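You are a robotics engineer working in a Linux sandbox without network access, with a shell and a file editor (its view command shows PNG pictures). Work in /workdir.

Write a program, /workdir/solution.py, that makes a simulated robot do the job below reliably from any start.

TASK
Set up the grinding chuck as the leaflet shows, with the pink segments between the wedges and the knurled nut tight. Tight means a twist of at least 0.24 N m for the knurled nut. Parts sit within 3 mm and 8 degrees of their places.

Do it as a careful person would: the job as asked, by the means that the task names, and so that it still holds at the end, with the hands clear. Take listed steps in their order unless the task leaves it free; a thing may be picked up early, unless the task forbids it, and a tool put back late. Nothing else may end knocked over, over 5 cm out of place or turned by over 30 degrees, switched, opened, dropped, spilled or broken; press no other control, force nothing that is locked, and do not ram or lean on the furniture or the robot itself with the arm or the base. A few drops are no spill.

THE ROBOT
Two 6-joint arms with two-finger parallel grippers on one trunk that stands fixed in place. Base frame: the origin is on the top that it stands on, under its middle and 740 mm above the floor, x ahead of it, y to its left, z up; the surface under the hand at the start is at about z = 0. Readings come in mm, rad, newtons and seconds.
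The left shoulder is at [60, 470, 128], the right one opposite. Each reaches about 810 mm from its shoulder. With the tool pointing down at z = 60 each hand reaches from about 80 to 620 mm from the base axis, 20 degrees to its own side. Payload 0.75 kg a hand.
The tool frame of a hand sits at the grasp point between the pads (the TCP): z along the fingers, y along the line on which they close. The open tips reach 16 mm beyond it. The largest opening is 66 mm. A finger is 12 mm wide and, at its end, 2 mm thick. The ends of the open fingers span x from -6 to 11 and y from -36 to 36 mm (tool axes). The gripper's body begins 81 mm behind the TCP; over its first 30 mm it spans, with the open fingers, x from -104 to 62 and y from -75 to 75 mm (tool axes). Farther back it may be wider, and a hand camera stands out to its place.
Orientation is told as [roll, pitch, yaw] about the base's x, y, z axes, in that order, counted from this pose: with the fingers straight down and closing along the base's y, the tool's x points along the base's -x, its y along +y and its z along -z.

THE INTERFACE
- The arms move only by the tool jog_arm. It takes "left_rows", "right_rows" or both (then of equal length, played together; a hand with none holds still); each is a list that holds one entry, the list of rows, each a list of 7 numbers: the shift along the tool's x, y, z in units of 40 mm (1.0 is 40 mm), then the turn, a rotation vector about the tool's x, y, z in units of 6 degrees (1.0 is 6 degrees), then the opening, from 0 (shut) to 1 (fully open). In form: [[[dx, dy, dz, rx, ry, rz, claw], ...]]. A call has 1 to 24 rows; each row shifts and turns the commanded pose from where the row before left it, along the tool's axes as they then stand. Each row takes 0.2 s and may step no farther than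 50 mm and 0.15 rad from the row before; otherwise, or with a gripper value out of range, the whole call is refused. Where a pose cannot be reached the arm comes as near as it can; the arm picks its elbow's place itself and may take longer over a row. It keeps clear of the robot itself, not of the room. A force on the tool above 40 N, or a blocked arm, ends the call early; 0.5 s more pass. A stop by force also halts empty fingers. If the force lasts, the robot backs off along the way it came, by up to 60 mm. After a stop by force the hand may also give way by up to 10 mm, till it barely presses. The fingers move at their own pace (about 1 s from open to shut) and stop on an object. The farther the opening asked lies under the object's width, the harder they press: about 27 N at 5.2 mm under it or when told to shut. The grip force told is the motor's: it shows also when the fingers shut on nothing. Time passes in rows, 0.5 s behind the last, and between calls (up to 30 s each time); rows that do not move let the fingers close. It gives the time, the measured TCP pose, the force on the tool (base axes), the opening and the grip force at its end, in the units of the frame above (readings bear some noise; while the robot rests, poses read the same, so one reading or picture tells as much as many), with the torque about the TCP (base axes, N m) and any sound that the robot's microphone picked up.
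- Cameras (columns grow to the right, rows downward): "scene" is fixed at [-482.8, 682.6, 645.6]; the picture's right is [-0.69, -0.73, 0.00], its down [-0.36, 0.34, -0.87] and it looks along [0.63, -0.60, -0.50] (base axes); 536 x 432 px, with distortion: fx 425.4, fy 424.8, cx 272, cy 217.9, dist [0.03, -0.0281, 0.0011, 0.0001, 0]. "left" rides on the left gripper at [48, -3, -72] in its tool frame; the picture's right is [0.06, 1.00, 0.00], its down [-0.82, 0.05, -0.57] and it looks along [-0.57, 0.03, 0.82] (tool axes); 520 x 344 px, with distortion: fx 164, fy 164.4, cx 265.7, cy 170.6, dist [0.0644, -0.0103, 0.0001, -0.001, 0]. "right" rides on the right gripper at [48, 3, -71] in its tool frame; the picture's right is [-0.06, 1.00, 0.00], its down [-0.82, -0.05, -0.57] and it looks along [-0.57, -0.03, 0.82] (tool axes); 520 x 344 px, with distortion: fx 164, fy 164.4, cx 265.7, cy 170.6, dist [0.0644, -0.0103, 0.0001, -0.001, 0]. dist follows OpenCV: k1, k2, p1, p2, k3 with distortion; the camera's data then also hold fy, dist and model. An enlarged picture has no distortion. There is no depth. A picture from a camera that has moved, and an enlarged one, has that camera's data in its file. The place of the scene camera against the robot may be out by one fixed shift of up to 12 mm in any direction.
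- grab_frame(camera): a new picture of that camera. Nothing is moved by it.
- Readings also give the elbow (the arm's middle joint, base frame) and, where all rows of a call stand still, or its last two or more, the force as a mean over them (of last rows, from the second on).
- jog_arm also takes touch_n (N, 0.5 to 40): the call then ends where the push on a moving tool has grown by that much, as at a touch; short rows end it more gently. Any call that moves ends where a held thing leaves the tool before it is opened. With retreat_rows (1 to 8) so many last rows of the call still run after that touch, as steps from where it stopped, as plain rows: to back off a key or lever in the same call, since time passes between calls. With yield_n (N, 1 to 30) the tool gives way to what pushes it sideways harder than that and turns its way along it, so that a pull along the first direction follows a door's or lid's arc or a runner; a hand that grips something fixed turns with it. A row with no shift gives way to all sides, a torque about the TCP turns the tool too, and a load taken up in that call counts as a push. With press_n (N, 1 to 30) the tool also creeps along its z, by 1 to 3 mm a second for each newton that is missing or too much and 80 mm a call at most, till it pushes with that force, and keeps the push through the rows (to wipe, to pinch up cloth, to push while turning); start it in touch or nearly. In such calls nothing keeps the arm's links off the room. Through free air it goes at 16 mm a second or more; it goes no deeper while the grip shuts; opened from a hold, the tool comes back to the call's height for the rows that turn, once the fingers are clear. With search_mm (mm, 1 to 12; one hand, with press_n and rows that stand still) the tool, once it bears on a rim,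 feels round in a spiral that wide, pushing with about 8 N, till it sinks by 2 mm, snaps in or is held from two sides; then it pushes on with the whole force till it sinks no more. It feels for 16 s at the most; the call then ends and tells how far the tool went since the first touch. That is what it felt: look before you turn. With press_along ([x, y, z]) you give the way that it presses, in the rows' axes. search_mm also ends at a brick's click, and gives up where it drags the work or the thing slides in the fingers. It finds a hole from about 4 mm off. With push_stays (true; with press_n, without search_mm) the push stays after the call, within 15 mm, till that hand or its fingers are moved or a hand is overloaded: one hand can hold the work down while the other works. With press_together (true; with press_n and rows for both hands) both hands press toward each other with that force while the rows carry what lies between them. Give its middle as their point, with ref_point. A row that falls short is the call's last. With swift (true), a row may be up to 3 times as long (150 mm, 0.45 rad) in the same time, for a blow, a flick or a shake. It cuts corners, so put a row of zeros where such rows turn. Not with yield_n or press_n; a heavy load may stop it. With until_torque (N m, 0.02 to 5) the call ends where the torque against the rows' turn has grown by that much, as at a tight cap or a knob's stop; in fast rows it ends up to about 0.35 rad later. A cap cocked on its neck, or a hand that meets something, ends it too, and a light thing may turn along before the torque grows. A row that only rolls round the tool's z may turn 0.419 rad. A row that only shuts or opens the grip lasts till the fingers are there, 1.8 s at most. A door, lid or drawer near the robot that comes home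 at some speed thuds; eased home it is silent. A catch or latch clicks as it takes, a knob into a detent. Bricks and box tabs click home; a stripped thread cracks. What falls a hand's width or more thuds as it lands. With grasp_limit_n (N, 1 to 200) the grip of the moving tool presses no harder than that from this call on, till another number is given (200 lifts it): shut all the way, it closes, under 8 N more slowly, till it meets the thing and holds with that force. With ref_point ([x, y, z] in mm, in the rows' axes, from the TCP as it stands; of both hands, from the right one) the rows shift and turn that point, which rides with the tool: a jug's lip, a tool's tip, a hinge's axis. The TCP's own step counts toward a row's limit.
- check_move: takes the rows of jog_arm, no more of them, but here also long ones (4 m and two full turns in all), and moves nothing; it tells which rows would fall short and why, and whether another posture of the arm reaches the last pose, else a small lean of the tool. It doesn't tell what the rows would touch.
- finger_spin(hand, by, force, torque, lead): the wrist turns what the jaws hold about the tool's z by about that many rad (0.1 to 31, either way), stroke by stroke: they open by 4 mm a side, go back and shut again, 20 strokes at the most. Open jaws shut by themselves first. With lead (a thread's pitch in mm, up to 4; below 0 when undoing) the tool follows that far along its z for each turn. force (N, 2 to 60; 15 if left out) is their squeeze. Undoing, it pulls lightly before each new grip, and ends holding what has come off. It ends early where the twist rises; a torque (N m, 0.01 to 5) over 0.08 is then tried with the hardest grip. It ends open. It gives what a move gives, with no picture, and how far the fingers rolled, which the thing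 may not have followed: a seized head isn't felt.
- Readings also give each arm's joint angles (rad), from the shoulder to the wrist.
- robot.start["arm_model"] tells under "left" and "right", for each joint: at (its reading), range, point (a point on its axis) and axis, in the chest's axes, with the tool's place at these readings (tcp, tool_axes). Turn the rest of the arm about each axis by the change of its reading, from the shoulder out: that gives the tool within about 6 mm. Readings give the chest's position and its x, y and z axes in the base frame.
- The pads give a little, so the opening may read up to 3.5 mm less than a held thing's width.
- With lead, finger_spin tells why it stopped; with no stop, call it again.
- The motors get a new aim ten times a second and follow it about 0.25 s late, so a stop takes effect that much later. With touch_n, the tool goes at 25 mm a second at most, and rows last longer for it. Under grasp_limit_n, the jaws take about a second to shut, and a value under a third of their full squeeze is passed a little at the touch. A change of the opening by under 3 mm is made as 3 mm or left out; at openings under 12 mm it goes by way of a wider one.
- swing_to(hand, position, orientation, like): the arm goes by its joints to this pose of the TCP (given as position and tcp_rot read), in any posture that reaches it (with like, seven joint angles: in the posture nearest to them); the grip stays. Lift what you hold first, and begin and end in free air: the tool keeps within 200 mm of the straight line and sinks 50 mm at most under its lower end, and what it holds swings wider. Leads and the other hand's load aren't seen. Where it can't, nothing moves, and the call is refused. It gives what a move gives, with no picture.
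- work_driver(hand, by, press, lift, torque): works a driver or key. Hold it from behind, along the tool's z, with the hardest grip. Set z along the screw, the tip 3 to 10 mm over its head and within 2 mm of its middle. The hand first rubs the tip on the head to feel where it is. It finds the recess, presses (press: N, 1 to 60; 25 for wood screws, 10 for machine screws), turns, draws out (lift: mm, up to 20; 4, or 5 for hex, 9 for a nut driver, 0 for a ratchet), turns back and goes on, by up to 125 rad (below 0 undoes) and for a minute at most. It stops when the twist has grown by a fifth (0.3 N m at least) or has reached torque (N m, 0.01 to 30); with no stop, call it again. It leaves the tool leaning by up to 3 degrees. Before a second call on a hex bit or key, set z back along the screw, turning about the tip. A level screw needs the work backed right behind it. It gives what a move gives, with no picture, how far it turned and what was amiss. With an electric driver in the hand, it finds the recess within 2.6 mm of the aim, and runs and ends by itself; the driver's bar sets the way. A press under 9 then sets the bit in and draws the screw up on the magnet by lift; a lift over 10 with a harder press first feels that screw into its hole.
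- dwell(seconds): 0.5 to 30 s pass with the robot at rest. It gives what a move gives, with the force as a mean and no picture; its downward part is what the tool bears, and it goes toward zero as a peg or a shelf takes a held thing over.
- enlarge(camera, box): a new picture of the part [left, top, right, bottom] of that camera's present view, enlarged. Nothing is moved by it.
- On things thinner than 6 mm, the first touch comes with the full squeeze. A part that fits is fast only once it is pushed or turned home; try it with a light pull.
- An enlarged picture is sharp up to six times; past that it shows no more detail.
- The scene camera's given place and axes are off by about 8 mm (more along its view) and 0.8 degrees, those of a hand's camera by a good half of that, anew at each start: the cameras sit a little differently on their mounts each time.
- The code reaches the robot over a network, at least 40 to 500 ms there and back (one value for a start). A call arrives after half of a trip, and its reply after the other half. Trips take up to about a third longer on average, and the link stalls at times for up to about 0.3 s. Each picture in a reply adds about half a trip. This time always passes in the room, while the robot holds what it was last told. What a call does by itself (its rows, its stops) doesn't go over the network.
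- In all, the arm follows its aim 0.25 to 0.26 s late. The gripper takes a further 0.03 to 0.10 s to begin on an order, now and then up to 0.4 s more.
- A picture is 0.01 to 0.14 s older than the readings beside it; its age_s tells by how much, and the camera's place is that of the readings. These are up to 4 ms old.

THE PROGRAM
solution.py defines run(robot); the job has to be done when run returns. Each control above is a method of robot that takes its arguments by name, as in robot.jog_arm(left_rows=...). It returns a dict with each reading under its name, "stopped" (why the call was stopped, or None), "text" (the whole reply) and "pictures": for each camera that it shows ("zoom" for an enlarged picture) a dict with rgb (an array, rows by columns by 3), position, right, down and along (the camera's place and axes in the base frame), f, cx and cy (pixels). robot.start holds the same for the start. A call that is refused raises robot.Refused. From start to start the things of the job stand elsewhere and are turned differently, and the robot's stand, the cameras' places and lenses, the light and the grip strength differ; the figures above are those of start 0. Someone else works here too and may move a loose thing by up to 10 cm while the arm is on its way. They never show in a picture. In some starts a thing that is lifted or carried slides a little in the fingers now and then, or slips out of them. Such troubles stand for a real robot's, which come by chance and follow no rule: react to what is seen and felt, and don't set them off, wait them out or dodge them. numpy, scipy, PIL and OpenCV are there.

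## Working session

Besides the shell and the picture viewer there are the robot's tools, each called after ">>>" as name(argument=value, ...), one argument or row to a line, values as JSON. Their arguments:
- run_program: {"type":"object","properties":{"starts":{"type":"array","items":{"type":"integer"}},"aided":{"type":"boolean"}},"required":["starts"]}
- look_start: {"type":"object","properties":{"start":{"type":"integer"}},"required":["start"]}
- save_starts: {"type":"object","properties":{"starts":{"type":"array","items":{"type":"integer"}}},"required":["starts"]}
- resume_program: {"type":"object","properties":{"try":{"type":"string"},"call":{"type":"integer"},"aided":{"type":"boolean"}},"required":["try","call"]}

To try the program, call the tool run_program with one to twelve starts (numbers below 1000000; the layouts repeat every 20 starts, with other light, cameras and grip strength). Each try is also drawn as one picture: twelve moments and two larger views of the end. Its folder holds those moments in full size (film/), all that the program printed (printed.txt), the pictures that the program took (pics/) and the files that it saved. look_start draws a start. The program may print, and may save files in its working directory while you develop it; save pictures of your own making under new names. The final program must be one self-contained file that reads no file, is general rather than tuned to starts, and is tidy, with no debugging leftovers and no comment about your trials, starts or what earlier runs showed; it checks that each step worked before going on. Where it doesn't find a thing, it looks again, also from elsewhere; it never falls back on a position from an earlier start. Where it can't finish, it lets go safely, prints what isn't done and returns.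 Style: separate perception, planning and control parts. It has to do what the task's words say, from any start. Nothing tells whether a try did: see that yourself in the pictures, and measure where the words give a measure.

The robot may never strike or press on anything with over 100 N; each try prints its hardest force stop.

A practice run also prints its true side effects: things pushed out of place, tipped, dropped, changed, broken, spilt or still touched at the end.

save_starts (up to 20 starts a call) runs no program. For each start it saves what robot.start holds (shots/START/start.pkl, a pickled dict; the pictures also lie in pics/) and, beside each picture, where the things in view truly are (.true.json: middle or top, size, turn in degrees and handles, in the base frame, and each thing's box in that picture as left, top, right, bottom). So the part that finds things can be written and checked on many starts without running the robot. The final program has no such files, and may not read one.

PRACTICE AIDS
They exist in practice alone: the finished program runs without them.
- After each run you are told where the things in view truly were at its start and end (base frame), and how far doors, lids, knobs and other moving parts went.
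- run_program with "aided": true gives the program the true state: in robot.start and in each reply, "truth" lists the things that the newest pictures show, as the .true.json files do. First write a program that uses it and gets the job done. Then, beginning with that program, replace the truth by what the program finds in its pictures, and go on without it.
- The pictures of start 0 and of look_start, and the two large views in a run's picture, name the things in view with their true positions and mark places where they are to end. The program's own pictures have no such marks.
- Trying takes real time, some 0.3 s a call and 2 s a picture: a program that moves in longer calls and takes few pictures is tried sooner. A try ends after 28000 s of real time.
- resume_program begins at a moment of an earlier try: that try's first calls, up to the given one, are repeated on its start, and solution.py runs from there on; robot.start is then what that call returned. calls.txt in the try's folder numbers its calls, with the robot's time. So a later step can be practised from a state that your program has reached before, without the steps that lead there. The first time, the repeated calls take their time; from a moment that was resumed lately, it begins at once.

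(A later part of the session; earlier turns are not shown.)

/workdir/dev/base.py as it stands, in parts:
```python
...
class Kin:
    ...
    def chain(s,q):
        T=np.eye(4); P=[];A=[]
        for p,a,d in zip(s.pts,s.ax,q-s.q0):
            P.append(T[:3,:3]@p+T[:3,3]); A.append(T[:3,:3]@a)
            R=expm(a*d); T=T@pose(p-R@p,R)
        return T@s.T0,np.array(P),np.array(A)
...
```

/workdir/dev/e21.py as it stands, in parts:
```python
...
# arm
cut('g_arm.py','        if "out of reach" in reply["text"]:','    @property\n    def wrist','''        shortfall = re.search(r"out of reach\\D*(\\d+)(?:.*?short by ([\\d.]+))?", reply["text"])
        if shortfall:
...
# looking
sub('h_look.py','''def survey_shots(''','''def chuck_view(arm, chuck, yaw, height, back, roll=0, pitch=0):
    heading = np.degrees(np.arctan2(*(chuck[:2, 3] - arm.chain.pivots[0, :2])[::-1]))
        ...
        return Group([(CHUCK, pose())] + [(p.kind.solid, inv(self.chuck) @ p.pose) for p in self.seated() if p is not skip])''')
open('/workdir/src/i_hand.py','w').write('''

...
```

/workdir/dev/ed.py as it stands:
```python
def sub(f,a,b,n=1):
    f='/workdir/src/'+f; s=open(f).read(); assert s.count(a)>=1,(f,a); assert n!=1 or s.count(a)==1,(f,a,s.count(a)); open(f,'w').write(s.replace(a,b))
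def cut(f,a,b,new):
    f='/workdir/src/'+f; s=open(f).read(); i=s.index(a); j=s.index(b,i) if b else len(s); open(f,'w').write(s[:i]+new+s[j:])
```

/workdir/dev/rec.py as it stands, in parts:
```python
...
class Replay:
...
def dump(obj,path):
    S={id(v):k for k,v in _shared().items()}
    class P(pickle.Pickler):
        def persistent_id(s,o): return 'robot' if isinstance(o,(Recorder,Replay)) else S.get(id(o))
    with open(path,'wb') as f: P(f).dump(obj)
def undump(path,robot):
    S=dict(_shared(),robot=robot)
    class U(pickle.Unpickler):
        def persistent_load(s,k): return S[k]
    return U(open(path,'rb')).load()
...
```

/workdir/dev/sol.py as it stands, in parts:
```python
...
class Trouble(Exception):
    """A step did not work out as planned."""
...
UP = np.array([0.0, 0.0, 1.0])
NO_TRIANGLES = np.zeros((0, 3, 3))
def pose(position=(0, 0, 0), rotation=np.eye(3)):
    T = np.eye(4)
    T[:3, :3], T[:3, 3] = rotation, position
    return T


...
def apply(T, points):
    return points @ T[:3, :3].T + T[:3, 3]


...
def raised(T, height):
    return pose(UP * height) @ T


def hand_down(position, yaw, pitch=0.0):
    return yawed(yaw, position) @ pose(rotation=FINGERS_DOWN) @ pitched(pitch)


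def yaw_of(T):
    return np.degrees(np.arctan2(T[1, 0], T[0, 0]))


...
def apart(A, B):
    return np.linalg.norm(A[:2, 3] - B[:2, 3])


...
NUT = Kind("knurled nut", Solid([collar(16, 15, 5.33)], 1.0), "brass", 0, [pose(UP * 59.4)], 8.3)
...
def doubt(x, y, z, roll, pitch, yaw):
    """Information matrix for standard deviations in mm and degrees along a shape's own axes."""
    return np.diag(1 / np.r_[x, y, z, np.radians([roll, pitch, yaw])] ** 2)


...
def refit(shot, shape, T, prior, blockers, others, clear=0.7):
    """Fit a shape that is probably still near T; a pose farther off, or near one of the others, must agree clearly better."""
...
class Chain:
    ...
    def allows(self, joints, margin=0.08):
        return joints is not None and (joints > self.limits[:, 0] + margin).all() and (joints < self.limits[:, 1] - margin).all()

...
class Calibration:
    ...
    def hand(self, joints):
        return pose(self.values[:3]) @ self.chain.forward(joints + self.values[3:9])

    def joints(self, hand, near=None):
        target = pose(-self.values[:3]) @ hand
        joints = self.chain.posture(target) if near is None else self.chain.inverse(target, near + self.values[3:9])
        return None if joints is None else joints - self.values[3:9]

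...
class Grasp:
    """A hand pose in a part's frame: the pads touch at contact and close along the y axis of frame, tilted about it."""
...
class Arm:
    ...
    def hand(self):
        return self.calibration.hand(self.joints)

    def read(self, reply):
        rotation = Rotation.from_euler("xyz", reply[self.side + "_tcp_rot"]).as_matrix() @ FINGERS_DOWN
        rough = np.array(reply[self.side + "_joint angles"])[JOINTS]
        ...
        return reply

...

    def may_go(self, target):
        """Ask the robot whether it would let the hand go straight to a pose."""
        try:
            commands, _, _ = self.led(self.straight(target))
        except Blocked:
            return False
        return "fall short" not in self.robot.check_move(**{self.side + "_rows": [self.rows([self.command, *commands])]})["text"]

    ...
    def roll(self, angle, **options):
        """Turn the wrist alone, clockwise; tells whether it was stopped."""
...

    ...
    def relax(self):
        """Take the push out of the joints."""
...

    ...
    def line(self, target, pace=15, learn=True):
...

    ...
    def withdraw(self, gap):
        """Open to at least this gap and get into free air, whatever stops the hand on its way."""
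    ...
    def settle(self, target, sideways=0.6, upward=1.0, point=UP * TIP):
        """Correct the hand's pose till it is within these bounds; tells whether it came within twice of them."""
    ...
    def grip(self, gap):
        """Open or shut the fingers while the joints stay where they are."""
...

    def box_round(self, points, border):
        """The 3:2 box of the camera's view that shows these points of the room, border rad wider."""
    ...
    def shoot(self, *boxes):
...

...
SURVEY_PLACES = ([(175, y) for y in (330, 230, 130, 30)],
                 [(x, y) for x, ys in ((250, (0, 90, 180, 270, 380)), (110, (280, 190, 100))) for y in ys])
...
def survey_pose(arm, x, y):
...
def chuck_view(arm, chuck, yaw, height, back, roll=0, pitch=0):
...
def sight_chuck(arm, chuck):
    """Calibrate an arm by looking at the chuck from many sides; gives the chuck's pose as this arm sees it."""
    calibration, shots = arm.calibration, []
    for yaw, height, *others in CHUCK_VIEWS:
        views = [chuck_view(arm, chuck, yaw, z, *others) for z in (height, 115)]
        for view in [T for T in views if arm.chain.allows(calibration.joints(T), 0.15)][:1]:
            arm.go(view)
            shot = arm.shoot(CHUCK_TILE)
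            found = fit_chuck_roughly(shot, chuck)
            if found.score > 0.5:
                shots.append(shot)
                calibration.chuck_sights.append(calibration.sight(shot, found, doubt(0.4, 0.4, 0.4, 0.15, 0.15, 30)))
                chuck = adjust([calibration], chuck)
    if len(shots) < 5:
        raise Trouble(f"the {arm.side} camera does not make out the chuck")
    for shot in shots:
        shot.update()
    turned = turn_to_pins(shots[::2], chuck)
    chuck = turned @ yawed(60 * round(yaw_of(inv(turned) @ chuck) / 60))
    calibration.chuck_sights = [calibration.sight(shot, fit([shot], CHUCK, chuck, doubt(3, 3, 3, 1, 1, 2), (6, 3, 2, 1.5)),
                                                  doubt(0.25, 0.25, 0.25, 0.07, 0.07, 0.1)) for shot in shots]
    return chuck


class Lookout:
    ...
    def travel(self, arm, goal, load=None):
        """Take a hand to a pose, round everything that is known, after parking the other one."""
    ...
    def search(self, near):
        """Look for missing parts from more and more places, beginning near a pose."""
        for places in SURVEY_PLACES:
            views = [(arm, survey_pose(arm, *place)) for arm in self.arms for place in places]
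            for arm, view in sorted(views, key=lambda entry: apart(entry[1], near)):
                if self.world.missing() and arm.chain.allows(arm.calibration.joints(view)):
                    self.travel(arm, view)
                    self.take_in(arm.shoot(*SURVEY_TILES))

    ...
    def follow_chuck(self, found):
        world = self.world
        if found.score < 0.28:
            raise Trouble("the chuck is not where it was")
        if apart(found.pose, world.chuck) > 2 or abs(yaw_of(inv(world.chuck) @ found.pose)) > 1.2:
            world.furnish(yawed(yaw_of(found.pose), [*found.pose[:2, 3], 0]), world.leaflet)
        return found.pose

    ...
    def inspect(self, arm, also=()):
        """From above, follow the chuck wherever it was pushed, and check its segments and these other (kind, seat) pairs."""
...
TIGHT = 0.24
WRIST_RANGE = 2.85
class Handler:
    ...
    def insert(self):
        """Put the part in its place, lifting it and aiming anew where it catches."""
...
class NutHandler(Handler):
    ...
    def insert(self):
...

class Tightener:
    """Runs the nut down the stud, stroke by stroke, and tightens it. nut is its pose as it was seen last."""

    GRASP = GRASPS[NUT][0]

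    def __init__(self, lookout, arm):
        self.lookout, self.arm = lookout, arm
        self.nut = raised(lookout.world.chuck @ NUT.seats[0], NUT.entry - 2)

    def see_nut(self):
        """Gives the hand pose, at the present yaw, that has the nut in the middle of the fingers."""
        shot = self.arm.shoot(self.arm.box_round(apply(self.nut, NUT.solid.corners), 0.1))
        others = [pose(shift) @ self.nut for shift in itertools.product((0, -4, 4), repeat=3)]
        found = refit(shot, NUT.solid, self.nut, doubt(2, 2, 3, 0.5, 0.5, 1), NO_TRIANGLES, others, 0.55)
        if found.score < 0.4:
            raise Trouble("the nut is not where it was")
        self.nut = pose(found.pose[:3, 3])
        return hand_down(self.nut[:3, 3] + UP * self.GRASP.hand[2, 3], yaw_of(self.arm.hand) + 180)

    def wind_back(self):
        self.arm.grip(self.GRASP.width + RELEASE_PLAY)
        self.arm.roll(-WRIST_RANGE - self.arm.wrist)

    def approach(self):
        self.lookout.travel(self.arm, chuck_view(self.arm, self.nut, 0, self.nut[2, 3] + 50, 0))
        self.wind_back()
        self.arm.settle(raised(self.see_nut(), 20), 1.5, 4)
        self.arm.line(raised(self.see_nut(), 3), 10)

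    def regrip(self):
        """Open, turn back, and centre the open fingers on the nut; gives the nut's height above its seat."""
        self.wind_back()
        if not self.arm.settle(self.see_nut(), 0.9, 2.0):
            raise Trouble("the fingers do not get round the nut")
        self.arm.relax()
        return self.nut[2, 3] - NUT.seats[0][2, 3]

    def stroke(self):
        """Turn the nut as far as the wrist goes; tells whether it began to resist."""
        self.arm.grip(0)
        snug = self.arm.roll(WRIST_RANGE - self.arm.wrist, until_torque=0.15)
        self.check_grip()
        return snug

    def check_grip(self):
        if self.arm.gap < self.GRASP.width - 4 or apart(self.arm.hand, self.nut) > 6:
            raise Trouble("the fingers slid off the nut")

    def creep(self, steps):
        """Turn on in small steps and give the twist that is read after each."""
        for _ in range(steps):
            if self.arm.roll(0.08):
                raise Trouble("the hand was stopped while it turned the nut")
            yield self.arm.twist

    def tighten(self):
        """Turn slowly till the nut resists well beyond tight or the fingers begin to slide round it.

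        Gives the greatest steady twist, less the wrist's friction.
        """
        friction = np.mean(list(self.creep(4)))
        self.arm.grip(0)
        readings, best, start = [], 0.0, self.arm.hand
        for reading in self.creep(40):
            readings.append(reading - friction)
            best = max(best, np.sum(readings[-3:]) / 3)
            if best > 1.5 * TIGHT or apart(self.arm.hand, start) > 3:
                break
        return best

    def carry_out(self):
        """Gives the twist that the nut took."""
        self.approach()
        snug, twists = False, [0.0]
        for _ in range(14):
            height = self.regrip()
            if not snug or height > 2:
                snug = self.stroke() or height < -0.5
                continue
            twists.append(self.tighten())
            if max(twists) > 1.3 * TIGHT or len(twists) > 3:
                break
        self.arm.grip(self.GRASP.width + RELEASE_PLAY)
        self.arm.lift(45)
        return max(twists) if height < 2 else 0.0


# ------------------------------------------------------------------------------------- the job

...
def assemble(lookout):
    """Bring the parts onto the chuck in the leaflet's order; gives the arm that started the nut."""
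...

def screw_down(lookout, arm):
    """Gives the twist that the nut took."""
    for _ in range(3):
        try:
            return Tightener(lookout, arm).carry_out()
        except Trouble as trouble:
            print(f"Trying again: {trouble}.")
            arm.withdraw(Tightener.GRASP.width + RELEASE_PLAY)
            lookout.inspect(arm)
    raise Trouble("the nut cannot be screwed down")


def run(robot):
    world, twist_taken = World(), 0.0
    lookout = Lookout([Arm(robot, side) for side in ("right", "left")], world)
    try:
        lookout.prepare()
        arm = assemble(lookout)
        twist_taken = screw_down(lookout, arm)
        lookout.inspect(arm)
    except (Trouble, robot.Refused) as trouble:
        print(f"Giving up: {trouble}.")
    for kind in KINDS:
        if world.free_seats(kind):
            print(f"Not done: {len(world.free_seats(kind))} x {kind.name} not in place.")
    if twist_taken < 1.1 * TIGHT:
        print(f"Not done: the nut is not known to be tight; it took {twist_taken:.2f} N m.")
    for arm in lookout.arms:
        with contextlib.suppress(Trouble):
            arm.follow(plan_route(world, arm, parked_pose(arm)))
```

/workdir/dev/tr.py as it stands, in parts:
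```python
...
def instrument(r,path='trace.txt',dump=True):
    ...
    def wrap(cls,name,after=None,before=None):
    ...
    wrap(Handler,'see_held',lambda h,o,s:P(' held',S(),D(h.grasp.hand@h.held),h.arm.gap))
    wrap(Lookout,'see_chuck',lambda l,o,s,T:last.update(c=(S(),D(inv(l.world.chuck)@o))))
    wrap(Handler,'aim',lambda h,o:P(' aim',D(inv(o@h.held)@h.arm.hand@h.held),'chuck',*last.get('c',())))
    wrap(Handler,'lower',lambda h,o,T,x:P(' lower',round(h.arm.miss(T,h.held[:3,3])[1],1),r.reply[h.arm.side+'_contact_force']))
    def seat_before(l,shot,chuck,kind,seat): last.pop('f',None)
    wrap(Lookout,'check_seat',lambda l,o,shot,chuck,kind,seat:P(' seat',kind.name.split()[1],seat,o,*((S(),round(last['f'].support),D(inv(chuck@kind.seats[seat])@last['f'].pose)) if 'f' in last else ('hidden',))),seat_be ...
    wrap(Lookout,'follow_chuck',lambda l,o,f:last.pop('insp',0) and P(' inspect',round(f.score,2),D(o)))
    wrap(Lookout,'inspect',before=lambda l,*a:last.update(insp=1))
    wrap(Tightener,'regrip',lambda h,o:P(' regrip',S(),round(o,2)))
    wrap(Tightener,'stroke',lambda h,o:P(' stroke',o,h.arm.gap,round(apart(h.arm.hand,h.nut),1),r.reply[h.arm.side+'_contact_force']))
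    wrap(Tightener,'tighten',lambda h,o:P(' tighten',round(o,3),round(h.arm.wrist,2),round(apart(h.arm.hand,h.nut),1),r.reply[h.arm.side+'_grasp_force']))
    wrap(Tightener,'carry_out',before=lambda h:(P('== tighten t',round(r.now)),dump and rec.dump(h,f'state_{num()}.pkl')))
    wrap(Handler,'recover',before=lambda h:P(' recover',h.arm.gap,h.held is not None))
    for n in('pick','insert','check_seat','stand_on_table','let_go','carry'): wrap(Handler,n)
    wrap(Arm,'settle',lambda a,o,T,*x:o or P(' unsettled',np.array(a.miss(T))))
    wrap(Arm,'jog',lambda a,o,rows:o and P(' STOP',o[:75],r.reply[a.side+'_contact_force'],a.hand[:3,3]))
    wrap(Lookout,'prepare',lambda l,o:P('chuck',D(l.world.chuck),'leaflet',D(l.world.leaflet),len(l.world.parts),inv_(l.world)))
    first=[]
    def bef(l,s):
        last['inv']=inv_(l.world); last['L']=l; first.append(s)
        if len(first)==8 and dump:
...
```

```bash
cd /workdir; python3 - <<'E'
import sys; sys.path.insert(0,'dev')
from ed import *
cut('i_hand.py','class Tightener:','# ------------------------------------------------------------------------------------- the job','''class Tightener:
    """Runs the nut down the stud, stroke by stroke, and tightens it.

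    nut is its pose as it was seen last, and twist is the most that it has withstood.
    """

    GRASP, OPEN = Grasp(UP * 3, hand_down([0, 0, 0], 0), 0, 32, pad=0), 52

    def __init__(self, lookout, arm):
        self.lookout, self.arm, self.twist = lookout, arm, 0.0
        self.nut = raised(lookout.world.chuck @ NUT.seats[0], NUT.entry - 2)

    def see_nut(self):
        """Gives the hand pose, at the present yaw, that has the nut in the middle of the fingers."""
        shot = self.arm.shoot(self.arm.box_round(apply(self.nut, NUT.solid.corners), 0.1))
        others = [pose(shift) @ self.nut for shift in itertools.product((0, -4, 4), repeat=3)]
        found = refit(shot, NUT.solid, self.nut, doubt(2, 2, 3, 0.5, 0.5, 1), NO_TRIANGLES, others, 0.55)
        if found.score < 0.4:
            raise Trouble("the nut is not where it was")
        self.nut = pose(found.pose[:3, 3])
        return hand_down(self.nut[:3, 3] + UP * self.GRASP.hand[2, 3], yaw_of(self.arm.hand) + 180)

    def wind_back(self):
        self.arm.grip(self.OPEN)
        self.arm.roll(-WRIST_RANGE - self.arm.wrist)

    def approach(self):
        self.nut[:2, 3] = self.lookout.world.chuck[:2, 3]
        self.lookout.travel(self.arm, chuck_view(self.arm, self.nut, 0, self.nut[2, 3] + 50, 0))
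        self.wind_back()
        self.arm.settle(raised(self.see_nut(), 25), 1.5, 4)
        self.arm.line(raised(self.see_nut(), 3), 10)

    def regrip(self):
        """Open, turn back, and centre the open fingers on the nut."""
        self.wind_back()
        if not self.arm.settle(self.see_nut(), 1.0, 2.0):
            raise Trouble("the fingers do not get round the nut")
        self.arm.relax()

    def run_down(self):
        """Give the nut whole turns of the wrist till it resists."""
        self.approach()
        for _ in range(10):
            self.regrip()
            self.arm.grip(0)
            if self.arm.roll(WRIST_RANGE - self.arm.wrist, until_torque=0.15) or apart(self.arm.hand, self.nut) > 4:
                return self.arm.withdraw(self.OPEN)
        raise Trouble("the nut turns without end")

    def creep(self, steps):
        """Turn on in small steps and give the twist that is read after each."""
        for _ in range(steps):
            if self.arm.roll(0.06):
                raise Trouble("the hand was stopped while it turned the nut")
            yield self.arm.twist

    def strain(self):
        """Turn slowly till the nut resists well beyond tight or the fingers begin to slide round it.

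        Gives the greatest steady twist, less the wrist's friction.
        """
        friction = np.mean(list(self.creep(4)))
        self.arm.grip(0)
        readings, best, start = [], 0.0, self.arm.hand
        for reading in self.creep(50):
            readings.append(reading - friction)
            best = max(best, np.sum(readings[-3:]) / 3)
            if best > 1.5 * TIGHT or apart(self.arm.hand, start) > 4:
                break
        return best

    def tighten(self):
        self.approach()
        for _ in range(4):
            self.regrip()
            if self.nut[2, 3] > NUT.seats[0][2, 3] + 2:
                raise Trouble("the nut sticks above its place")
            self.twist = max(self.twist, self.strain())
            if self.twist > 1.3 * TIGHT:
                break
        self.arm.withdraw(self.OPEN)


''')
cut('i_hand.py','def screw_down(','def run(robot):','''def screw_down(lookout, arm):
    """Gives the twist that the nut took."""
    tightener = Tightener(lookout, arm)
    for _ in range(5):
        try:
            tightener.run_down()
            tightener.tighten()
        except Trouble as trouble:
            print(f"Trying again: {trouble}.")
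            arm.withdraw(tightener.OPEN)
        lookout.inspect(arm)
        if tightener.twist > 1.1 * TIGHT:
            break
    return tightener.twist


''')
sub('i_hand.py','''        arm = assemble(lookout)
        twist_taken = screw_down(lookout, arm)
        lookout.inspect(arm)
''','''        twist_taken = screw_down(lookout, assemble(lookout))
''')
sub('h_look.py','''        world = self.world
        self.travel(arm, chuck_view(arm, world.chuck, 0, 170, 30))
''','''        world = self.world
        views = [(a, chuck_view(a, world.chuck, 0, height, 30)) for height in (170, 130) for a in (arm, *self.arms)]
        arm, view = max(views, key=lambda entry: entry[0].reaches(entry[1]))
        self.travel(arm, view)
''')
sub('h_look.py','if arm.chain.allows(calibration.joints(T), 0.15)][:1]','if arm.reaches(T)][:1]')
sub('h_look.py','and arm.chain.allows(arm.calibration.joints(view)):','and arm.reaches(view):')
sub('g_arm.py','''    def may_go(self, target):''','''    def reaches(self, target):
        return bool(self.chain.allows(self.calibration.joints(target), 0.15))

    def may_go(self, target):''')
s=open('dev/tr.py').read()
a=s.index("    wrap(Tightener,'regrip'"); b=s.index("    wrap(Handler,'recover'")
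s=s[:a]+'''    wrap(Tightener,'regrip',lambda h,o:P(' regrip',S(),round(h.nut[2,3]-NUT.seats[0][2,3],2),'hand z',round(h.arm.hand[2,3]-h.nut[2,3]-h.GRASP.hand[2,3],1)))
    wrap(Tightener,'strain',lambda h,o:P(' tighten',round(o,3),round(h.arm.wrist,2),round(apart(h.arm.hand,h.nut),1),r.reply[h.arm.side+'_grasp_force']))
    wrap(Tightener,'tighten')
    wrap(Tightener,'run_down',before=lambda h:(P('== run_down t',round(r.now)),dump and rec.dump(h,f'state_{num()}.pkl')))
'''+s[b:]
open('dev/tr.py','w').write(s)
E
python3 dev/build.py; cd dev; python3 - <<'E'
import sol,rec,numpy as np
from sol import *
r=rec.Replay('/workdir/runs/023_start148/log.pkl'); L=rec.undump('/workdir/runs/023_start148/state_end.pkl',r)
for a in L.arms:
    print(a.side,[a.reaches(survey_pose(a,*p)) for ps in SURVEY_PLACES for p in ps],[a.chain.allows(a.calibration.joints(survey_pose(a,*p))) for ps in SURVEY_PLACES for p in ps],[a.reaches(chuck_view(a,L.world.chuck,0,h,30)) for h in (170,130)])
E
```

```text
right [True, True, True, True, True, True, True, True, True, True, True, True] [np.True_, np.True_, np.True_, np.True_, np.True_, np.True_, np.True_, np.True_, np.True_, np.True_, np.True_, np.True_] [True, True]
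left [True, True, True, True, True, True, True, True, True, True, True, True] [np.True_, np.True_, np.True_, np.True_, np.True_, np.True_, np.True_, np.True_, np.True_, np.True_, np.True_, np.True_] [False, True]
```

>>> run_program(
  starts=[61,148,150,153,155,156,157,158,159,161],
  aided=true,
)

```text
start 61: the program ran to its end; ended at 1335 s after 918 calls; force stops 0; side effects: none; picture: runs/024_start61/film.png
truly, at the start (base frame, mm): steel wedge middle [25.0, -90.0, 11.0], turned 26.0 degrees; grinding segment middle [160.0, 134.0, 32.0], turned 19.0 degrees; steel wedge middle [187.0, -215.0, 11.0], turned -12.0 degrees; grinding segment middle [45.0, 116.0, 32.0], turned 2.0 degrees; steel wedge middle [45.0, -332.0, 11.0], turned 36.0 degrees; grinding segment middle [33.0, 320.0, 32.0], turned -68.0 degrees; steel wedge middle [192.0, -164.0, 11.0], turned 142.0 degrees; grinding segment middle [105.0, 179.0, 32.0], turned -23.0 degrees; steel wedge middle [196.0, -271.0, 11.0], turned 13.0 degrees; grinding segment middle [43.0, 262.0, 32.0], turned 115.0 degrees; steel wedge middle [204.0, -338.0, 11.0], turned 19.0 degrees; grinding segment middle [110.0, 344.0, 32.0], turned -117.0 degrees; star clamp middle [247.0, 347.0, 8.0], turned -14.0 degrees; thick washer middle [256.0, -141.0, 4.0], turned 59.0 degrees; knurled nut middle [292.0, -280.0, 8.0], turned -110.0 degrees
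truly, at the end (base frame, mm): steel wedge middle [217.0, 30.0, 25.0], turned 30.0 degrees; grinding segment middle [195.0, 51.0, 46.0], turned 60.0 degrees; steel wedge middle [165.0, 59.0, 25.0], turned 90.0 degrees; grinding segment middle [136.0, 50.0, 46.0], turned 121.0 degrees; steel wedge middle [217.0, -31.0, 25.0], turned -30.0 degrees; grinding segment middle [195.0, -53.0, 46.0], turned -60.0 degrees; steel wedge middle [113.0, 29.0, 25.0], turned 150.0 degrees; grinding segment middle [135.0, -51.0, 46.0], turned -120.0 degrees; steel wedge middle [164.0, -60.0, 25.0], turned -89.0 degrees; grinding segment middle [105.0, -1.0, 46.0], turned -180.0 degrees; steel wedge middle [113.0, -30.0, 25.0], turned -150.0 degrees; grinding segment middle [224.0, 0.0, 46.0], turned 0.0 degrees; star clamp middle [165.0, -1.0, 44.0], turned -91.0 degrees; thick washer middle [165.0, 0.0, 56.0], turned -36.0 degrees; knurled nut middle [165.0, 0.0, 67.0], turned -42.0 degrees; punch case middle [25.0, -695.0, 9.0], turned -2.0 degrees
Trying again: the right arm stopped in row 4 (right hand): the held thing left the tool.
Trying again: the pink segment is not between the fingers as it should be.
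Trying again: the left arm stopped in row 5 (left hand): the held thing left the tool.

start 148: the program ran to its end; ended at 1064 s after 698 calls; force stops 0; side effects: none; picture: runs/024_start148/film.png
truly, at the start (base frame, mm): steel wedge middle [38.0, -181.0, 11.0], turned 157.0 degrees; grinding segment middle [-10.0, 97.0, 32.0], turned -165.0 degrees; steel wedge middle [71.0, -249.0, 11.0], turned -9.0 degrees; grinding segment middle [146.0, 113.0, 32.0], turned -4.0 degrees; steel wedge middle [190.0, -350.0, 11.0], turned -17.0 degrees; grinding segment middle [36.0, 171.0, 32.0], turned 21.0 degrees; steel wedge middle [95.0, -178.0, 11.0], turned -15.0 degrees; grinding segment middle [64.0, 95.0, 32.0], turned -36.0 degrees; steel wedge middle [236.0, -180.0, 11.0], turned -14.0 degrees; grinding segment middle [191.0, 85.0, 32.0], turned 7.0 degrees; steel wedge middle [65.0, -315.0, 11.0], turned 26.0 degrees; grinding segment middle [136.0, 233.0, 32.0], turned 0.0 degrees; star clamp middle [228.0, 302.0, 8.0], turned -95.0 degrees; thick washer middle [130.0, -338.0, 4.0], turned -64.0 degrees; knurled nut middle [185.0, -247.0, 8.0], turned -73.0 degrees; leaflet middle [372.0, -67.0, 133.0], turned -88.0 degrees
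truly, at the end (base frame, mm): steel wedge middle [113.0, -21.0, 25.0], turned 150.0 degrees; grinding segment middle [225.0, -51.0, 46.0], turned 0.0 degrees; steel wedge middle [165.0, 9.0, 25.0], turned 90.0 degrees; grinding segment middle [195.0, -102.0, 46.0], turned -60.0 degrees; steel wedge middle [165.0, -110.0, 25.0], turned -90.0 degrees; grinding segment middle [194.0, 1.0, 46.0], turned 60.0 degrees; steel wedge middle [113.0, -80.0, 25.0], turned -150.0 degrees; grinding segment middle [105.0, -51.0, 46.0], turned -180.0 degrees; steel wedge middle [217.0, -20.0, 25.0], turned 31.0 degrees; grinding segment middle [135.0, -103.0, 46.0], turned -120.0 degrees; steel wedge middle [217.0, -80.0, 25.0], turned -30.0 degrees; grinding segment middle [135.0, 0.0, 46.0], turned 120.0 degrees; star clamp middle [164.0, -50.0, 44.0], turned -150.0 degrees; knurled nut middle [165.0, -50.0, 67.0], turned 36.0 degrees; leaflet middle [372.0, -67.0, 133.0], turned -88.0 degrees; chuck body middle [165.0, -50.0, 34.0], turned -90.0 degrees

start 150: the program ran to its end; ended at 1039 s after 780 calls; force stops 0; side effects: none; picture: runs/024_start150/film.png
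truly, at the start (base frame, mm): steel wedge middle [46.0, -115.0, 11.0], turned 137.0 degrees; grinding segment middle [51.0, 91.0, 32.0], turned -179.0 degrees; steel wedge middle [53.0, -202.0, 11.0], turned 139.0 degrees; grinding segment middle [0.0, 148.0, 32.0], turned -2.0 degrees; steel wedge middle [-2.0, -229.0, 11.0], turned -80.0 degrees; grinding segment middle [48.0, 236.0, 32.0], turned -17.0 degrees; steel wedge middle [204.0, -218.0, 11.0], turned 22.0 degrees; grinding segment middle [101.0, 80.0, 32.0], turned -16.0 degrees; steel wedge middle [67.0, -267.0, 11.0], turned 86.0 degrees; grinding segment middle [159.0, 94.0, 32.0], turned -7.0 degrees; steel wedge middle [228.0, -381.0, 11.0], turned -13.0 degrees; grinding segment middle [-4.0, 222.0, 32.0], turned 18.0 degrees; star clamp middle [203.0, 232.0, 8.0], turned -81.0 degrees; thick washer middle [221.0, -164.0, 4.0], turned -99.0 degrees; knurled nut middle [172.0, -278.0, 8.0], turned -83.0 degrees; leaflet middle [369.0, -131.0, 133.0], turned -87.0 degrees
truly, at the end (base frame, mm): steel wedge middle [113.0, -80.0, 25.0], turned -150.0 degrees; grinding segment middle [135.0, -103.0, 46.0], turned -121.0 degrees; steel wedge middle [114.0, -20.0, 25.0], turned 150.0 degrees; grinding segment middle [136.0, 1.0, 46.0], turned 120.0 degrees; steel wedge middle [217.0, -80.0, 25.0], turned -30.0 degrees; grinding segment middle [195.0, 0.0, 46.0], turned 60.0 degrees; steel wedge middle [217.0, -21.0, 25.0], turned 30.0 degrees; grinding segment middle [195.0, -103.0, 46.0], turned -60.0 degrees; steel wedge middle [165.0, 9.0, 25.0], turned 90.0 degrees; grinding segment middle [105.0, -51.0, 46.0], turned 180.0 degrees; steel wedge middle [165.0, -110.0, 25.0], turned -91.0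 degrees; grinding segment middle [225.0, -51.0, 46.0], turned 0.0 degrees; star clamp middle [166.0, -50.0, 44.0], turned -90.0 degrees; knurled nut middle [165.0, -51.0, 67.0], turned 10.0 degrees; leaflet middle [369.0, -131.0, 133.0], turned -87.0 degrees; chuck body middle [165.0, -51.0, 34.0], turned -90.0 degrees
Trying again: the steel wedge is not where it was.

start 153: the program ran to its end; ended at 1011 s after 710 calls; force stops 0; side effects: none; picture: runs/024_start153/film.png
truly, at the start (base frame, mm): steel wedge middle [17.0, -103.0, 11.0], turned 1.0 degrees; steel wedge middle [205.0, -204.0, 11.0], turned 0.0 degrees; grinding segment middle [149.0, 173.0, 32.0], turned -32.0 degrees; steel wedge middle [24.0, -237.0, 11.0], turned 25.0 degrees; grinding segment middle [-1.0, 202.0, 32.0], turned 93.0 degrees; steel wedge middle [104.0, -140.0, 11.0], turned -105.0 degrees; grinding segment middle [208.0, 184.0, 32.0], turned -3.0 degrees; steel wedge middle [194.0, -263.0, 11.0], turned -15.0 degrees; grinding segment middle [103.0, 260.0, 32.0], turned 13.0 degrees; steel wedge middle [144.0, -251.0, 11.0], turned 49.0 degrees; grinding segment middle [5.0, 301.0, 32.0], turned -58.0 degrees; star clamp middle [316.0, 330.0, 8.0], turned 75.0 degrees; thick washer middle [269.0, -271.0, 4.0], turned 65.0 degrees; knurled nut middle [228.0, -148.0, 8.0], turned -64.0 degrees
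truly, at the end (base frame, mm): steel wedge middle [217.0, -31.0, 25.0], turned -29.0 degrees; grinding segment middle [224.0, -1.0, 46.0], turned 0.0 degrees; steel wedge middle [217.0, 29.0, 25.0], turned 31.0 degrees; grinding segment middle [194.0, 49.0, 46.0], turned 61.0 degrees; steel wedge middle [164.0, 59.0, 25.0], turned 90.0 degrees; grinding segment middle [105.0, -1.0, 46.0], turned -179.0 degrees; steel wedge middle [113.0, 29.0, 25.0], turned 150.0 degrees; grinding segment middle [135.0, -52.0, 46.0], turned -120.0 degrees; steel wedge middle [165.0, -60.0, 25.0], turned -90.0 degrees; grinding segment middle [195.0, -52.0, 46.0], turned -60.0 degrees; steel wedge middle [113.0, -31.0, 25.0], turned -150.0 degrees; grinding segment middle [134.0, 51.0, 46.0], turned 121.0 degrees; star clamp middle [165.0, 0.0, 44.0], turned 30.0 degrees; knurled nut middle [165.0, -1.0, 67.0], turned 21.0 degrees; chuck body middle [165.0, -1.0, 34.0], turned -90.0 degrees; leaflet middle [379.0, 0.0, 133.0], turned -93.0 degrees

start 155: the program ran to its end; ended at 1068 s after 758 calls; force stops 0; side effects: none; picture: runs/024_start155/film.png
truly, at the start (base frame, mm): steel wedge middle [165.0, -112.0, 11.0], turned 137.0 degrees; grinding segment middle [5.0, 159.0, 32.0], turned -8.0 degrees; steel wedge middle [67.0, -179.0, 11.0], turned 30.0 degrees; grinding segment middle [0.0, 96.0, 32.0], turned 3.0 degrees; steel wedge middle [10.0, -260.0, 11.0], turned 33.0 degrees; grinding segment middle [-9.0, 317.0, 32.0], turned 4.0 degrees; steel wedge middle [107.0, -126.0, 11.0], turned 13.0 degrees; steel wedge middle [240.0, -193.0, 11.0], turned 27.0 degrees; grinding segment middle [138.0, 148.0, 32.0], turned 31.0 degrees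; steel wedge middle [170.0, -183.0, 11.0], turned -32.0 degrees; grinding segment middle [83.0, 238.0, 32.0], turned 40.0 degrees; star clamp middle [236.0, 293.0, 8.0], turned 92.0 degrees; thick washer middle [41.0, -68.0, 4.0], turned -14.0 degrees; knurled nut middle [264.0, -290.0, 8.0], turned -62.0 degrees; leaflet middle [384.0, -20.0, 133.0], turned -92.0 degrees; chuck body middle [165.0, 0.0, 34.0], turned -90.0 degrees
truly, at the end (base frame, mm): steel wedge middle [217.0, -30.0, 25.0], turned -30.0 degrees; grinding segment middle [135.0, 52.0, 46.0], turned 120.0 degrees; steel wedge middle [113.0, 30.0, 25.0], turned 150.0 degrees; grinding segment middle [223.0, -1.0, 46.0], turned 0.0 degrees; steel wedge middle [113.0, -30.0, 25.0], turned -150.0 degrees; grinding segment middle [195.0, -52.0, 46.0], turned -60.0 degrees; steel wedge middle [165.0, 60.0, 25.0], turned 90.0 degrees; grinding segment middle [194.0, 52.0, 46.0], turned 60.0 degrees; steel wedge middle [165.0, -60.0, 25.0], turned -90.0 degrees; grinding segment middle [135.0, -51.0, 46.0], turned -120.0 degrees; steel wedge middle [216.0, 30.0, 25.0], turned 30.0 degrees; grinding segment middle [105.0, -1.0, 46.0], turned 180.0 degrees; star clamp middle [165.0, 1.0, 44.0], turned 30.0 degrees; thick washer middle [166.0, 0.0, 56.0], turned -15.0 degrees; knurled nut middle [165.0, 0.0, 67.0], turned 109.0 degrees; leaflet middle [384.0, -20.0, 133.0], turned -92.0 degrees
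Trying again: the steel wedge is not where it was.
Trying again: the chuck is not where it was.

start 156: the program ran to its end; ended at 992 s after 773 calls; force stops 0; side effects: none; picture: runs/024_start156/film.png
truly, at the start (base frame, mm): steel wedge middle [21.0, -192.0, 11.0], turned 19.0 degrees; steel wedge middle [188.0, -199.0, 11.0], turned -18.0 degrees; grinding segment middle [-4.0, 159.0, 32.0], turned -40.0 degrees; steel wedge middle [86.0, -267.0, 11.0], turned 15.0 degrees; grinding segment middle [10.0, 225.0, 32.0], turned 12.0 degrees; steel wedge middle [185.0, -133.0, 11.0], turned 34.0 degrees; grinding segment middle [194.0, 199.0, 32.0], turned -112.0 degrees; steel wedge middle [119.0, -196.0, 11.0], turned 18.0 degrees; grinding segment middle [135.0, 153.0, 32.0], turned -8.0 degrees; steel wedge middle [74.0, -205.0, 11.0], turned 161.0 degrees; grinding segment middle [60.0, 311.0, 32.0], turned 21.0 degrees; star clamp middle [246.0, 368.0, 8.0], turned -59.0 degrees; thick washer middle [195.0, -321.0, 4.0], turned -59.0 degrees; knurled nut middle [181.0, -269.0, 8.0], turned -80.0 degrees; leaflet middle [390.0, -71.0, 133.0], turned -88.0 degrees; chuck body middle [165.0, 0.0, 34.0], turned -90.0 degrees
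truly, at the end (base frame, mm): steel wedge middle [164.0, -60.0, 25.0], turned -90.0 degrees; grinding segment middle [135.0, -51.0, 46.0], turned -120.0 degrees; steel wedge middle [165.0, 60.0, 25.0], turned 89.0 degrees; grinding segment middle [225.0, -1.0, 46.0], turned 0.0 degrees; steel wedge middle [217.0, -30.0, 25.0], turned -30.0 degrees; grinding segment middle [195.0, -52.0, 46.0], turned -60.0 degrees; steel wedge middle [113.0, 30.0, 25.0], turned 149.0 degrees; grinding segment middle [106.0, 0.0, 46.0], turned -180.0 degrees; steel wedge middle [217.0, 30.0, 25.0], turned 30.0 degrees; grinding segment middle [195.0, 52.0, 46.0], turned 60.0 degrees; steel wedge middle [113.0, -30.0, 25.0], turned -150.0 degrees; grinding segment middle [136.0, 51.0, 46.0], turned 120.0 degrees; star clamp middle [165.0, -1.0, 44.0], turned -90.0 degrees; knurled nut middle [165.0, 0.0, 67.0], turned 23.0 degrees; leaflet middle [390.0, -71.0, 133.0], turned -88.0 degrees; chuck body middle [165.0, 0.0, 34.0], turned -90.0 degrees

start 157: the program ran to its end; ended at 1007 s after 748 calls; force stops 0; side effects: none; picture: runs/024_start157/film.png
truly, at the start (base frame, mm): grinding segment middle [14.0, 82.0, 32.0], turned -10.0 degrees; steel wedge middle [189.0, -259.0, 11.0], turned -25.0 degrees; grinding segment middle [24.0, 172.0, 32.0], turned 21.0 degrees; steel wedge middle [45.0, -297.0, 11.0], turned -178.0 degrees; grinding segment middle [35.0, 254.0, 32.0], turned -25.0 degrees; steel wedge middle [220.0, -141.0, 11.0], turned -78.0 degrees; grinding segment middle [97.0, 124.0, 32.0], turned -23.0 degrees; steel wedge middle [80.0, -211.0, 11.0], turned -11.0 degrees; grinding segment middle [98.0, 200.0, 32.0], turned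 3.0 degrees; steel wedge middle [33.0, -207.0, 11.0], turned -5.0 degrees; grinding segment middle [23.0, 328.0, 32.0], turned -8.0 degrees; star clamp middle [201.0, 213.0, 8.0], turned -92.0 degrees; thick washer middle [310.0, -286.0, 4.0], turned -127.0 degrees; knurled nut middle [245.0, -260.0, 8.0], turned -86.0 degrees; leaflet middle [390.0, 18.0, 133.0], turned -89.0 degrees
truly, at the end (base frame, mm): steel wedge middle [216.0, -32.0, 25.0], turned -30.0 degrees; grinding segment middle [194.0, -54.0, 46.0], turned -60.0 degrees; steel wedge middle [165.0, 58.0, 25.0], turned 90.0 degrees; grinding segment middle [105.0, -1.0, 46.0], turned 180.0 degrees; steel wedge middle [113.0, 28.0, 25.0], turned 150.0 degrees; grinding segment middle [194.0, 50.0, 46.0], turned 60.0 degrees; steel wedge middle [112.0, -31.0, 25.0], turned -150.0 degrees; grinding segment middle [135.0, -54.0, 46.0], turned -120.0 degrees; steel wedge middle [164.0, -62.0, 25.0], turned -90.0 degrees; grinding segment middle [224.0, -1.0, 46.0], turned -1.0 degrees; steel wedge middle [216.0, 28.0, 25.0], turned 29.0 degrees; grinding segment middle [135.0, 51.0, 46.0], turned 120.0 degrees; star clamp middle [165.0, -2.0, 44.0], turned -90.0 degrees; knurled nut middle [164.0, -2.0, 67.0], turned 18.0 degrees; leaflet middle [390.0, 18.0, 133.0], turned -89.0 degrees; chuck body middle [164.0, -2.0, 34.0], turned -90.0 degrees
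Trying again: the left arm stopped in row 5 (left hand): the held thing left the tool.
Trying again: the hand would meet the robot at the pink segment.

start 158: the program ran to its end; ended at 898 s after 713 calls; force stops 0; side effects: none; picture: runs/024_start158/film.png
truly, at the start (base frame, mm): grinding segment middle [14.0, 114.0, 32.0], turned -109.0 degrees; grinding segment middle [44.0, 180.0, 32.0], turned -25.0 degrees; steel wedge middle [3.0, -204.0, 11.0], turned 2.0 degrees; grinding segment middle [-10.0, 195.0, 32.0], turned -27.0 degrees; steel wedge middle [178.0, -169.0, 11.0], turned 20.0 degrees; grinding segment middle [143.0, 131.0, 32.0], turned 3.0 degrees; steel wedge middle [229.0, -150.0, 11.0], turned -125.0 degrees; grinding segment middle [204.0, 135.0, 32.0], turned -18.0 degrees; steel wedge middle [143.0, -310.0, 11.0], turned -60.0 degrees; grinding segment middle [0.0, 259.0, 32.0], turned -21.0 degrees; star clamp middle [198.0, 247.0, 8.0], turned 0.0 degrees; thick washer middle [205.0, -246.0, 4.0], turned 168.0 degrees; knurled nut middle [262.0, -242.0, 8.0], turned -69.0 degrees; leaflet middle [387.0, 30.0, 133.0], turned -88.0 degrees; chuck body middle [165.0, 0.0, 34.0], turned -90.0 degrees
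truly, at the end (base frame, mm): steel wedge middle [216.0, 30.0, 25.0], turned 30.0 degrees; grinding segment middle [106.0, -1.0, 46.0], turned 180.0 degrees; steel wedge middle [165.0, 59.0, 25.0], turned 90.0 degrees; grinding segment middle [194.0, 51.0, 46.0], turned 60.0 degrees; steel wedge middle [165.0, -60.0, 25.0], turned -90.0 degrees; grinding segment middle [195.0, -52.0, 46.0], turned -60.0 degrees; steel wedge middle [114.0, 30.0, 25.0], turned 150.0 degrees; grinding segment middle [135.0, 52.0, 46.0], turned 120.0 degrees; steel wedge middle [113.0, -30.0, 25.0], turned -150.0 degrees; grinding segment middle [224.0, -1.0, 46.0], turned 0.0 degrees; steel wedge middle [217.0, -31.0, 25.0], turned -30.0 degrees; grinding segment middle [135.0, -52.0, 46.0], turned -120.0 degrees; star clamp middle [165.0, 0.0, 44.0], turned -30.0 degrees; knurled nut middle [165.0, 0.0, 67.0], turned 38.0 degrees; leaflet middle [387.0, 30.0, 133.0], turned -88.0 degrees; chuck body middle [165.0, 0.0, 34.0], turned -90.0 degrees

start 159: the program ran to its end; ended at 1123 s after 785 calls; force stops 0; side effects: none; picture: runs/024_start159/film.png
truly, at the start (base frame, mm): steel wedge middle [47.0, -170.0, 11.0], turned -43.0 degrees; grinding segment middle [148.0, 143.0, 32.0], turned -11.0 degrees; steel wedge middle [-13.0, -125.0, 11.0], turned 7.0 degrees; grinding segment middle [-3.0, 241.0, 32.0], turned -37.0 degrees; steel wedge middle [-2.0, -293.0, 11.0], turned 39.0 degrees; grinding segment middle [27.0, 314.0, 32.0], turned -12.0 degrees; steel wedge middle [47.0, -108.0, 11.0], turned 26.0 degrees; grinding segment middle [-4.0, 90.0, 32.0], turned -27.0 degrees; steel wedge middle [181.0, -260.0, 11.0], turned 144.0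 degrees; grinding segment middle [95.0, 191.0, 32.0], turned 14.0 degrees; steel wedge middle [201.0, -331.0, 11.0], turned -4.0 degrees; grinding segment middle [159.0, 223.0, 32.0], turned 2.0 degrees; star clamp middle [226.0, 365.0, 8.0], turned 79.0 degrees; thick washer middle [187.0, -203.0, 4.0], turned 145.0 degrees; knurled nut middle [198.0, -136.0, 8.0], turned -146.0 degrees
truly, at the end (base frame, mm): steel wedge middle [113.0, 30.0, 25.0], turned 149.0 degrees; grinding segment middle [106.0, -1.0, 46.0], turned -180.0 degrees; steel wedge middle [217.0, -30.0, 25.0], turned -30.0 degrees; grinding segment middle [195.0, 51.0, 46.0], turned 60.0 degrees; steel wedge middle [165.0, -60.0, 25.0], turned -89.0 degrees; grinding segment middle [135.0, -52.0, 46.0], turned -120.0 degrees; steel wedge middle [217.0, 30.0, 25.0], turned 31.0 degrees; grinding segment middle [225.0, 0.0, 46.0], turned 0.0 degrees; steel wedge middle [113.0, -30.0, 25.0], turned -150.0 degrees; grinding segment middle [135.0, 51.0, 46.0], turned 120.0 degrees; steel wedge middle [165.0, 60.0, 25.0], turned 90.0 degrees; grinding segment middle [196.0, -51.0, 46.0], turned -60.0 degrees; star clamp middle [165.0, 0.0, 44.0], turned 30.0 degrees; knurled nut middle [165.0, 0.0, 67.0], turned -45.0 degrees; leaflet middle [377.0, -21.0, 133.0], turned -89.0 degrees; chuck body middle [165.0, 0.0, 34.0], turned -90.0 degrees

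start 161: the program ran to its end; ended at 974 s after 716 calls; force stops 0; side effects: none; picture: runs/024_start161/film.png
truly, at the start (base frame, mm): grinding segment middle [160.0, 134.0, 32.0], turned 19.0 degrees; steel wedge middle [187.0, -215.0, 11.0], turned -12.0 degrees; grinding segment middle [45.0, 116.0, 32.0], turned 2.0 degrees; steel wedge middle [45.0, -332.0, 11.0], turned 36.0 degrees; grinding segment middle [33.0, 320.0, 32.0], turned -68.0 degrees; steel wedge middle [192.0, -164.0, 11.0], turned 142.0 degrees; grinding segment middle [105.0, 179.0, 32.0], turned -23.0 degrees; steel wedge middle [196.0, -271.0, 11.0], turned 13.0 degrees; grinding segment middle [43.0, 262.0, 32.0], turned 115.0 degrees; steel wedge middle [204.0, -338.0, 11.0], turned 19.0 degrees; grinding segment middle [110.0, 344.0, 32.0], turned -117.0 degrees; star clamp middle [247.0, 347.0, 8.0], turned -14.0 degrees; thick washer middle [256.0, -141.0, 4.0], turned 59.0 degrees; knurled nut middle [292.0, -280.0, 8.0], turned -110.0 degrees
truly, at the end (base frame, mm): steel wedge middle [217.0, 30.0, 25.0], turned 30.0 degrees; grinding segment middle [135.0, 51.0, 46.0], turned 120.0 degrees; steel wedge middle [165.0, 60.0, 25.0], turned 89.0 degrees; grinding segment middle [194.0, 51.0, 46.0], turned 60.0 degrees; steel wedge middle [216.0, -30.0, 25.0], turned -30.0 degrees; grinding segment middle [194.0, -53.0, 46.0], turned -60.0 degrees; steel wedge middle [113.0, 30.0, 25.0], turned 150.0 degrees; grinding segment middle [135.0, -52.0, 46.0], turned -121.0 degrees; steel wedge middle [164.0, -60.0, 25.0], turned -90.0 degrees; grinding segment middle [105.0, 0.0, 46.0], turned 180.0 degrees; steel wedge middle [113.0, -30.0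, 25.0], turned -150.0 degrees; grinding segment middle [224.0, 0.0, 46.0], turned 0.0 degrees; star clamp middle [164.0, 0.0, 44.0], turned -30.0 degrees; knurled nut middle [165.0, 0.0, 67.0], turned -37.0 degrees; punch case middle [25.0, -695.0, 9.0], turned -2.0 degrees; chuck body middle [165.0, 0.0, 34.0], turned -90.0 degrees
```

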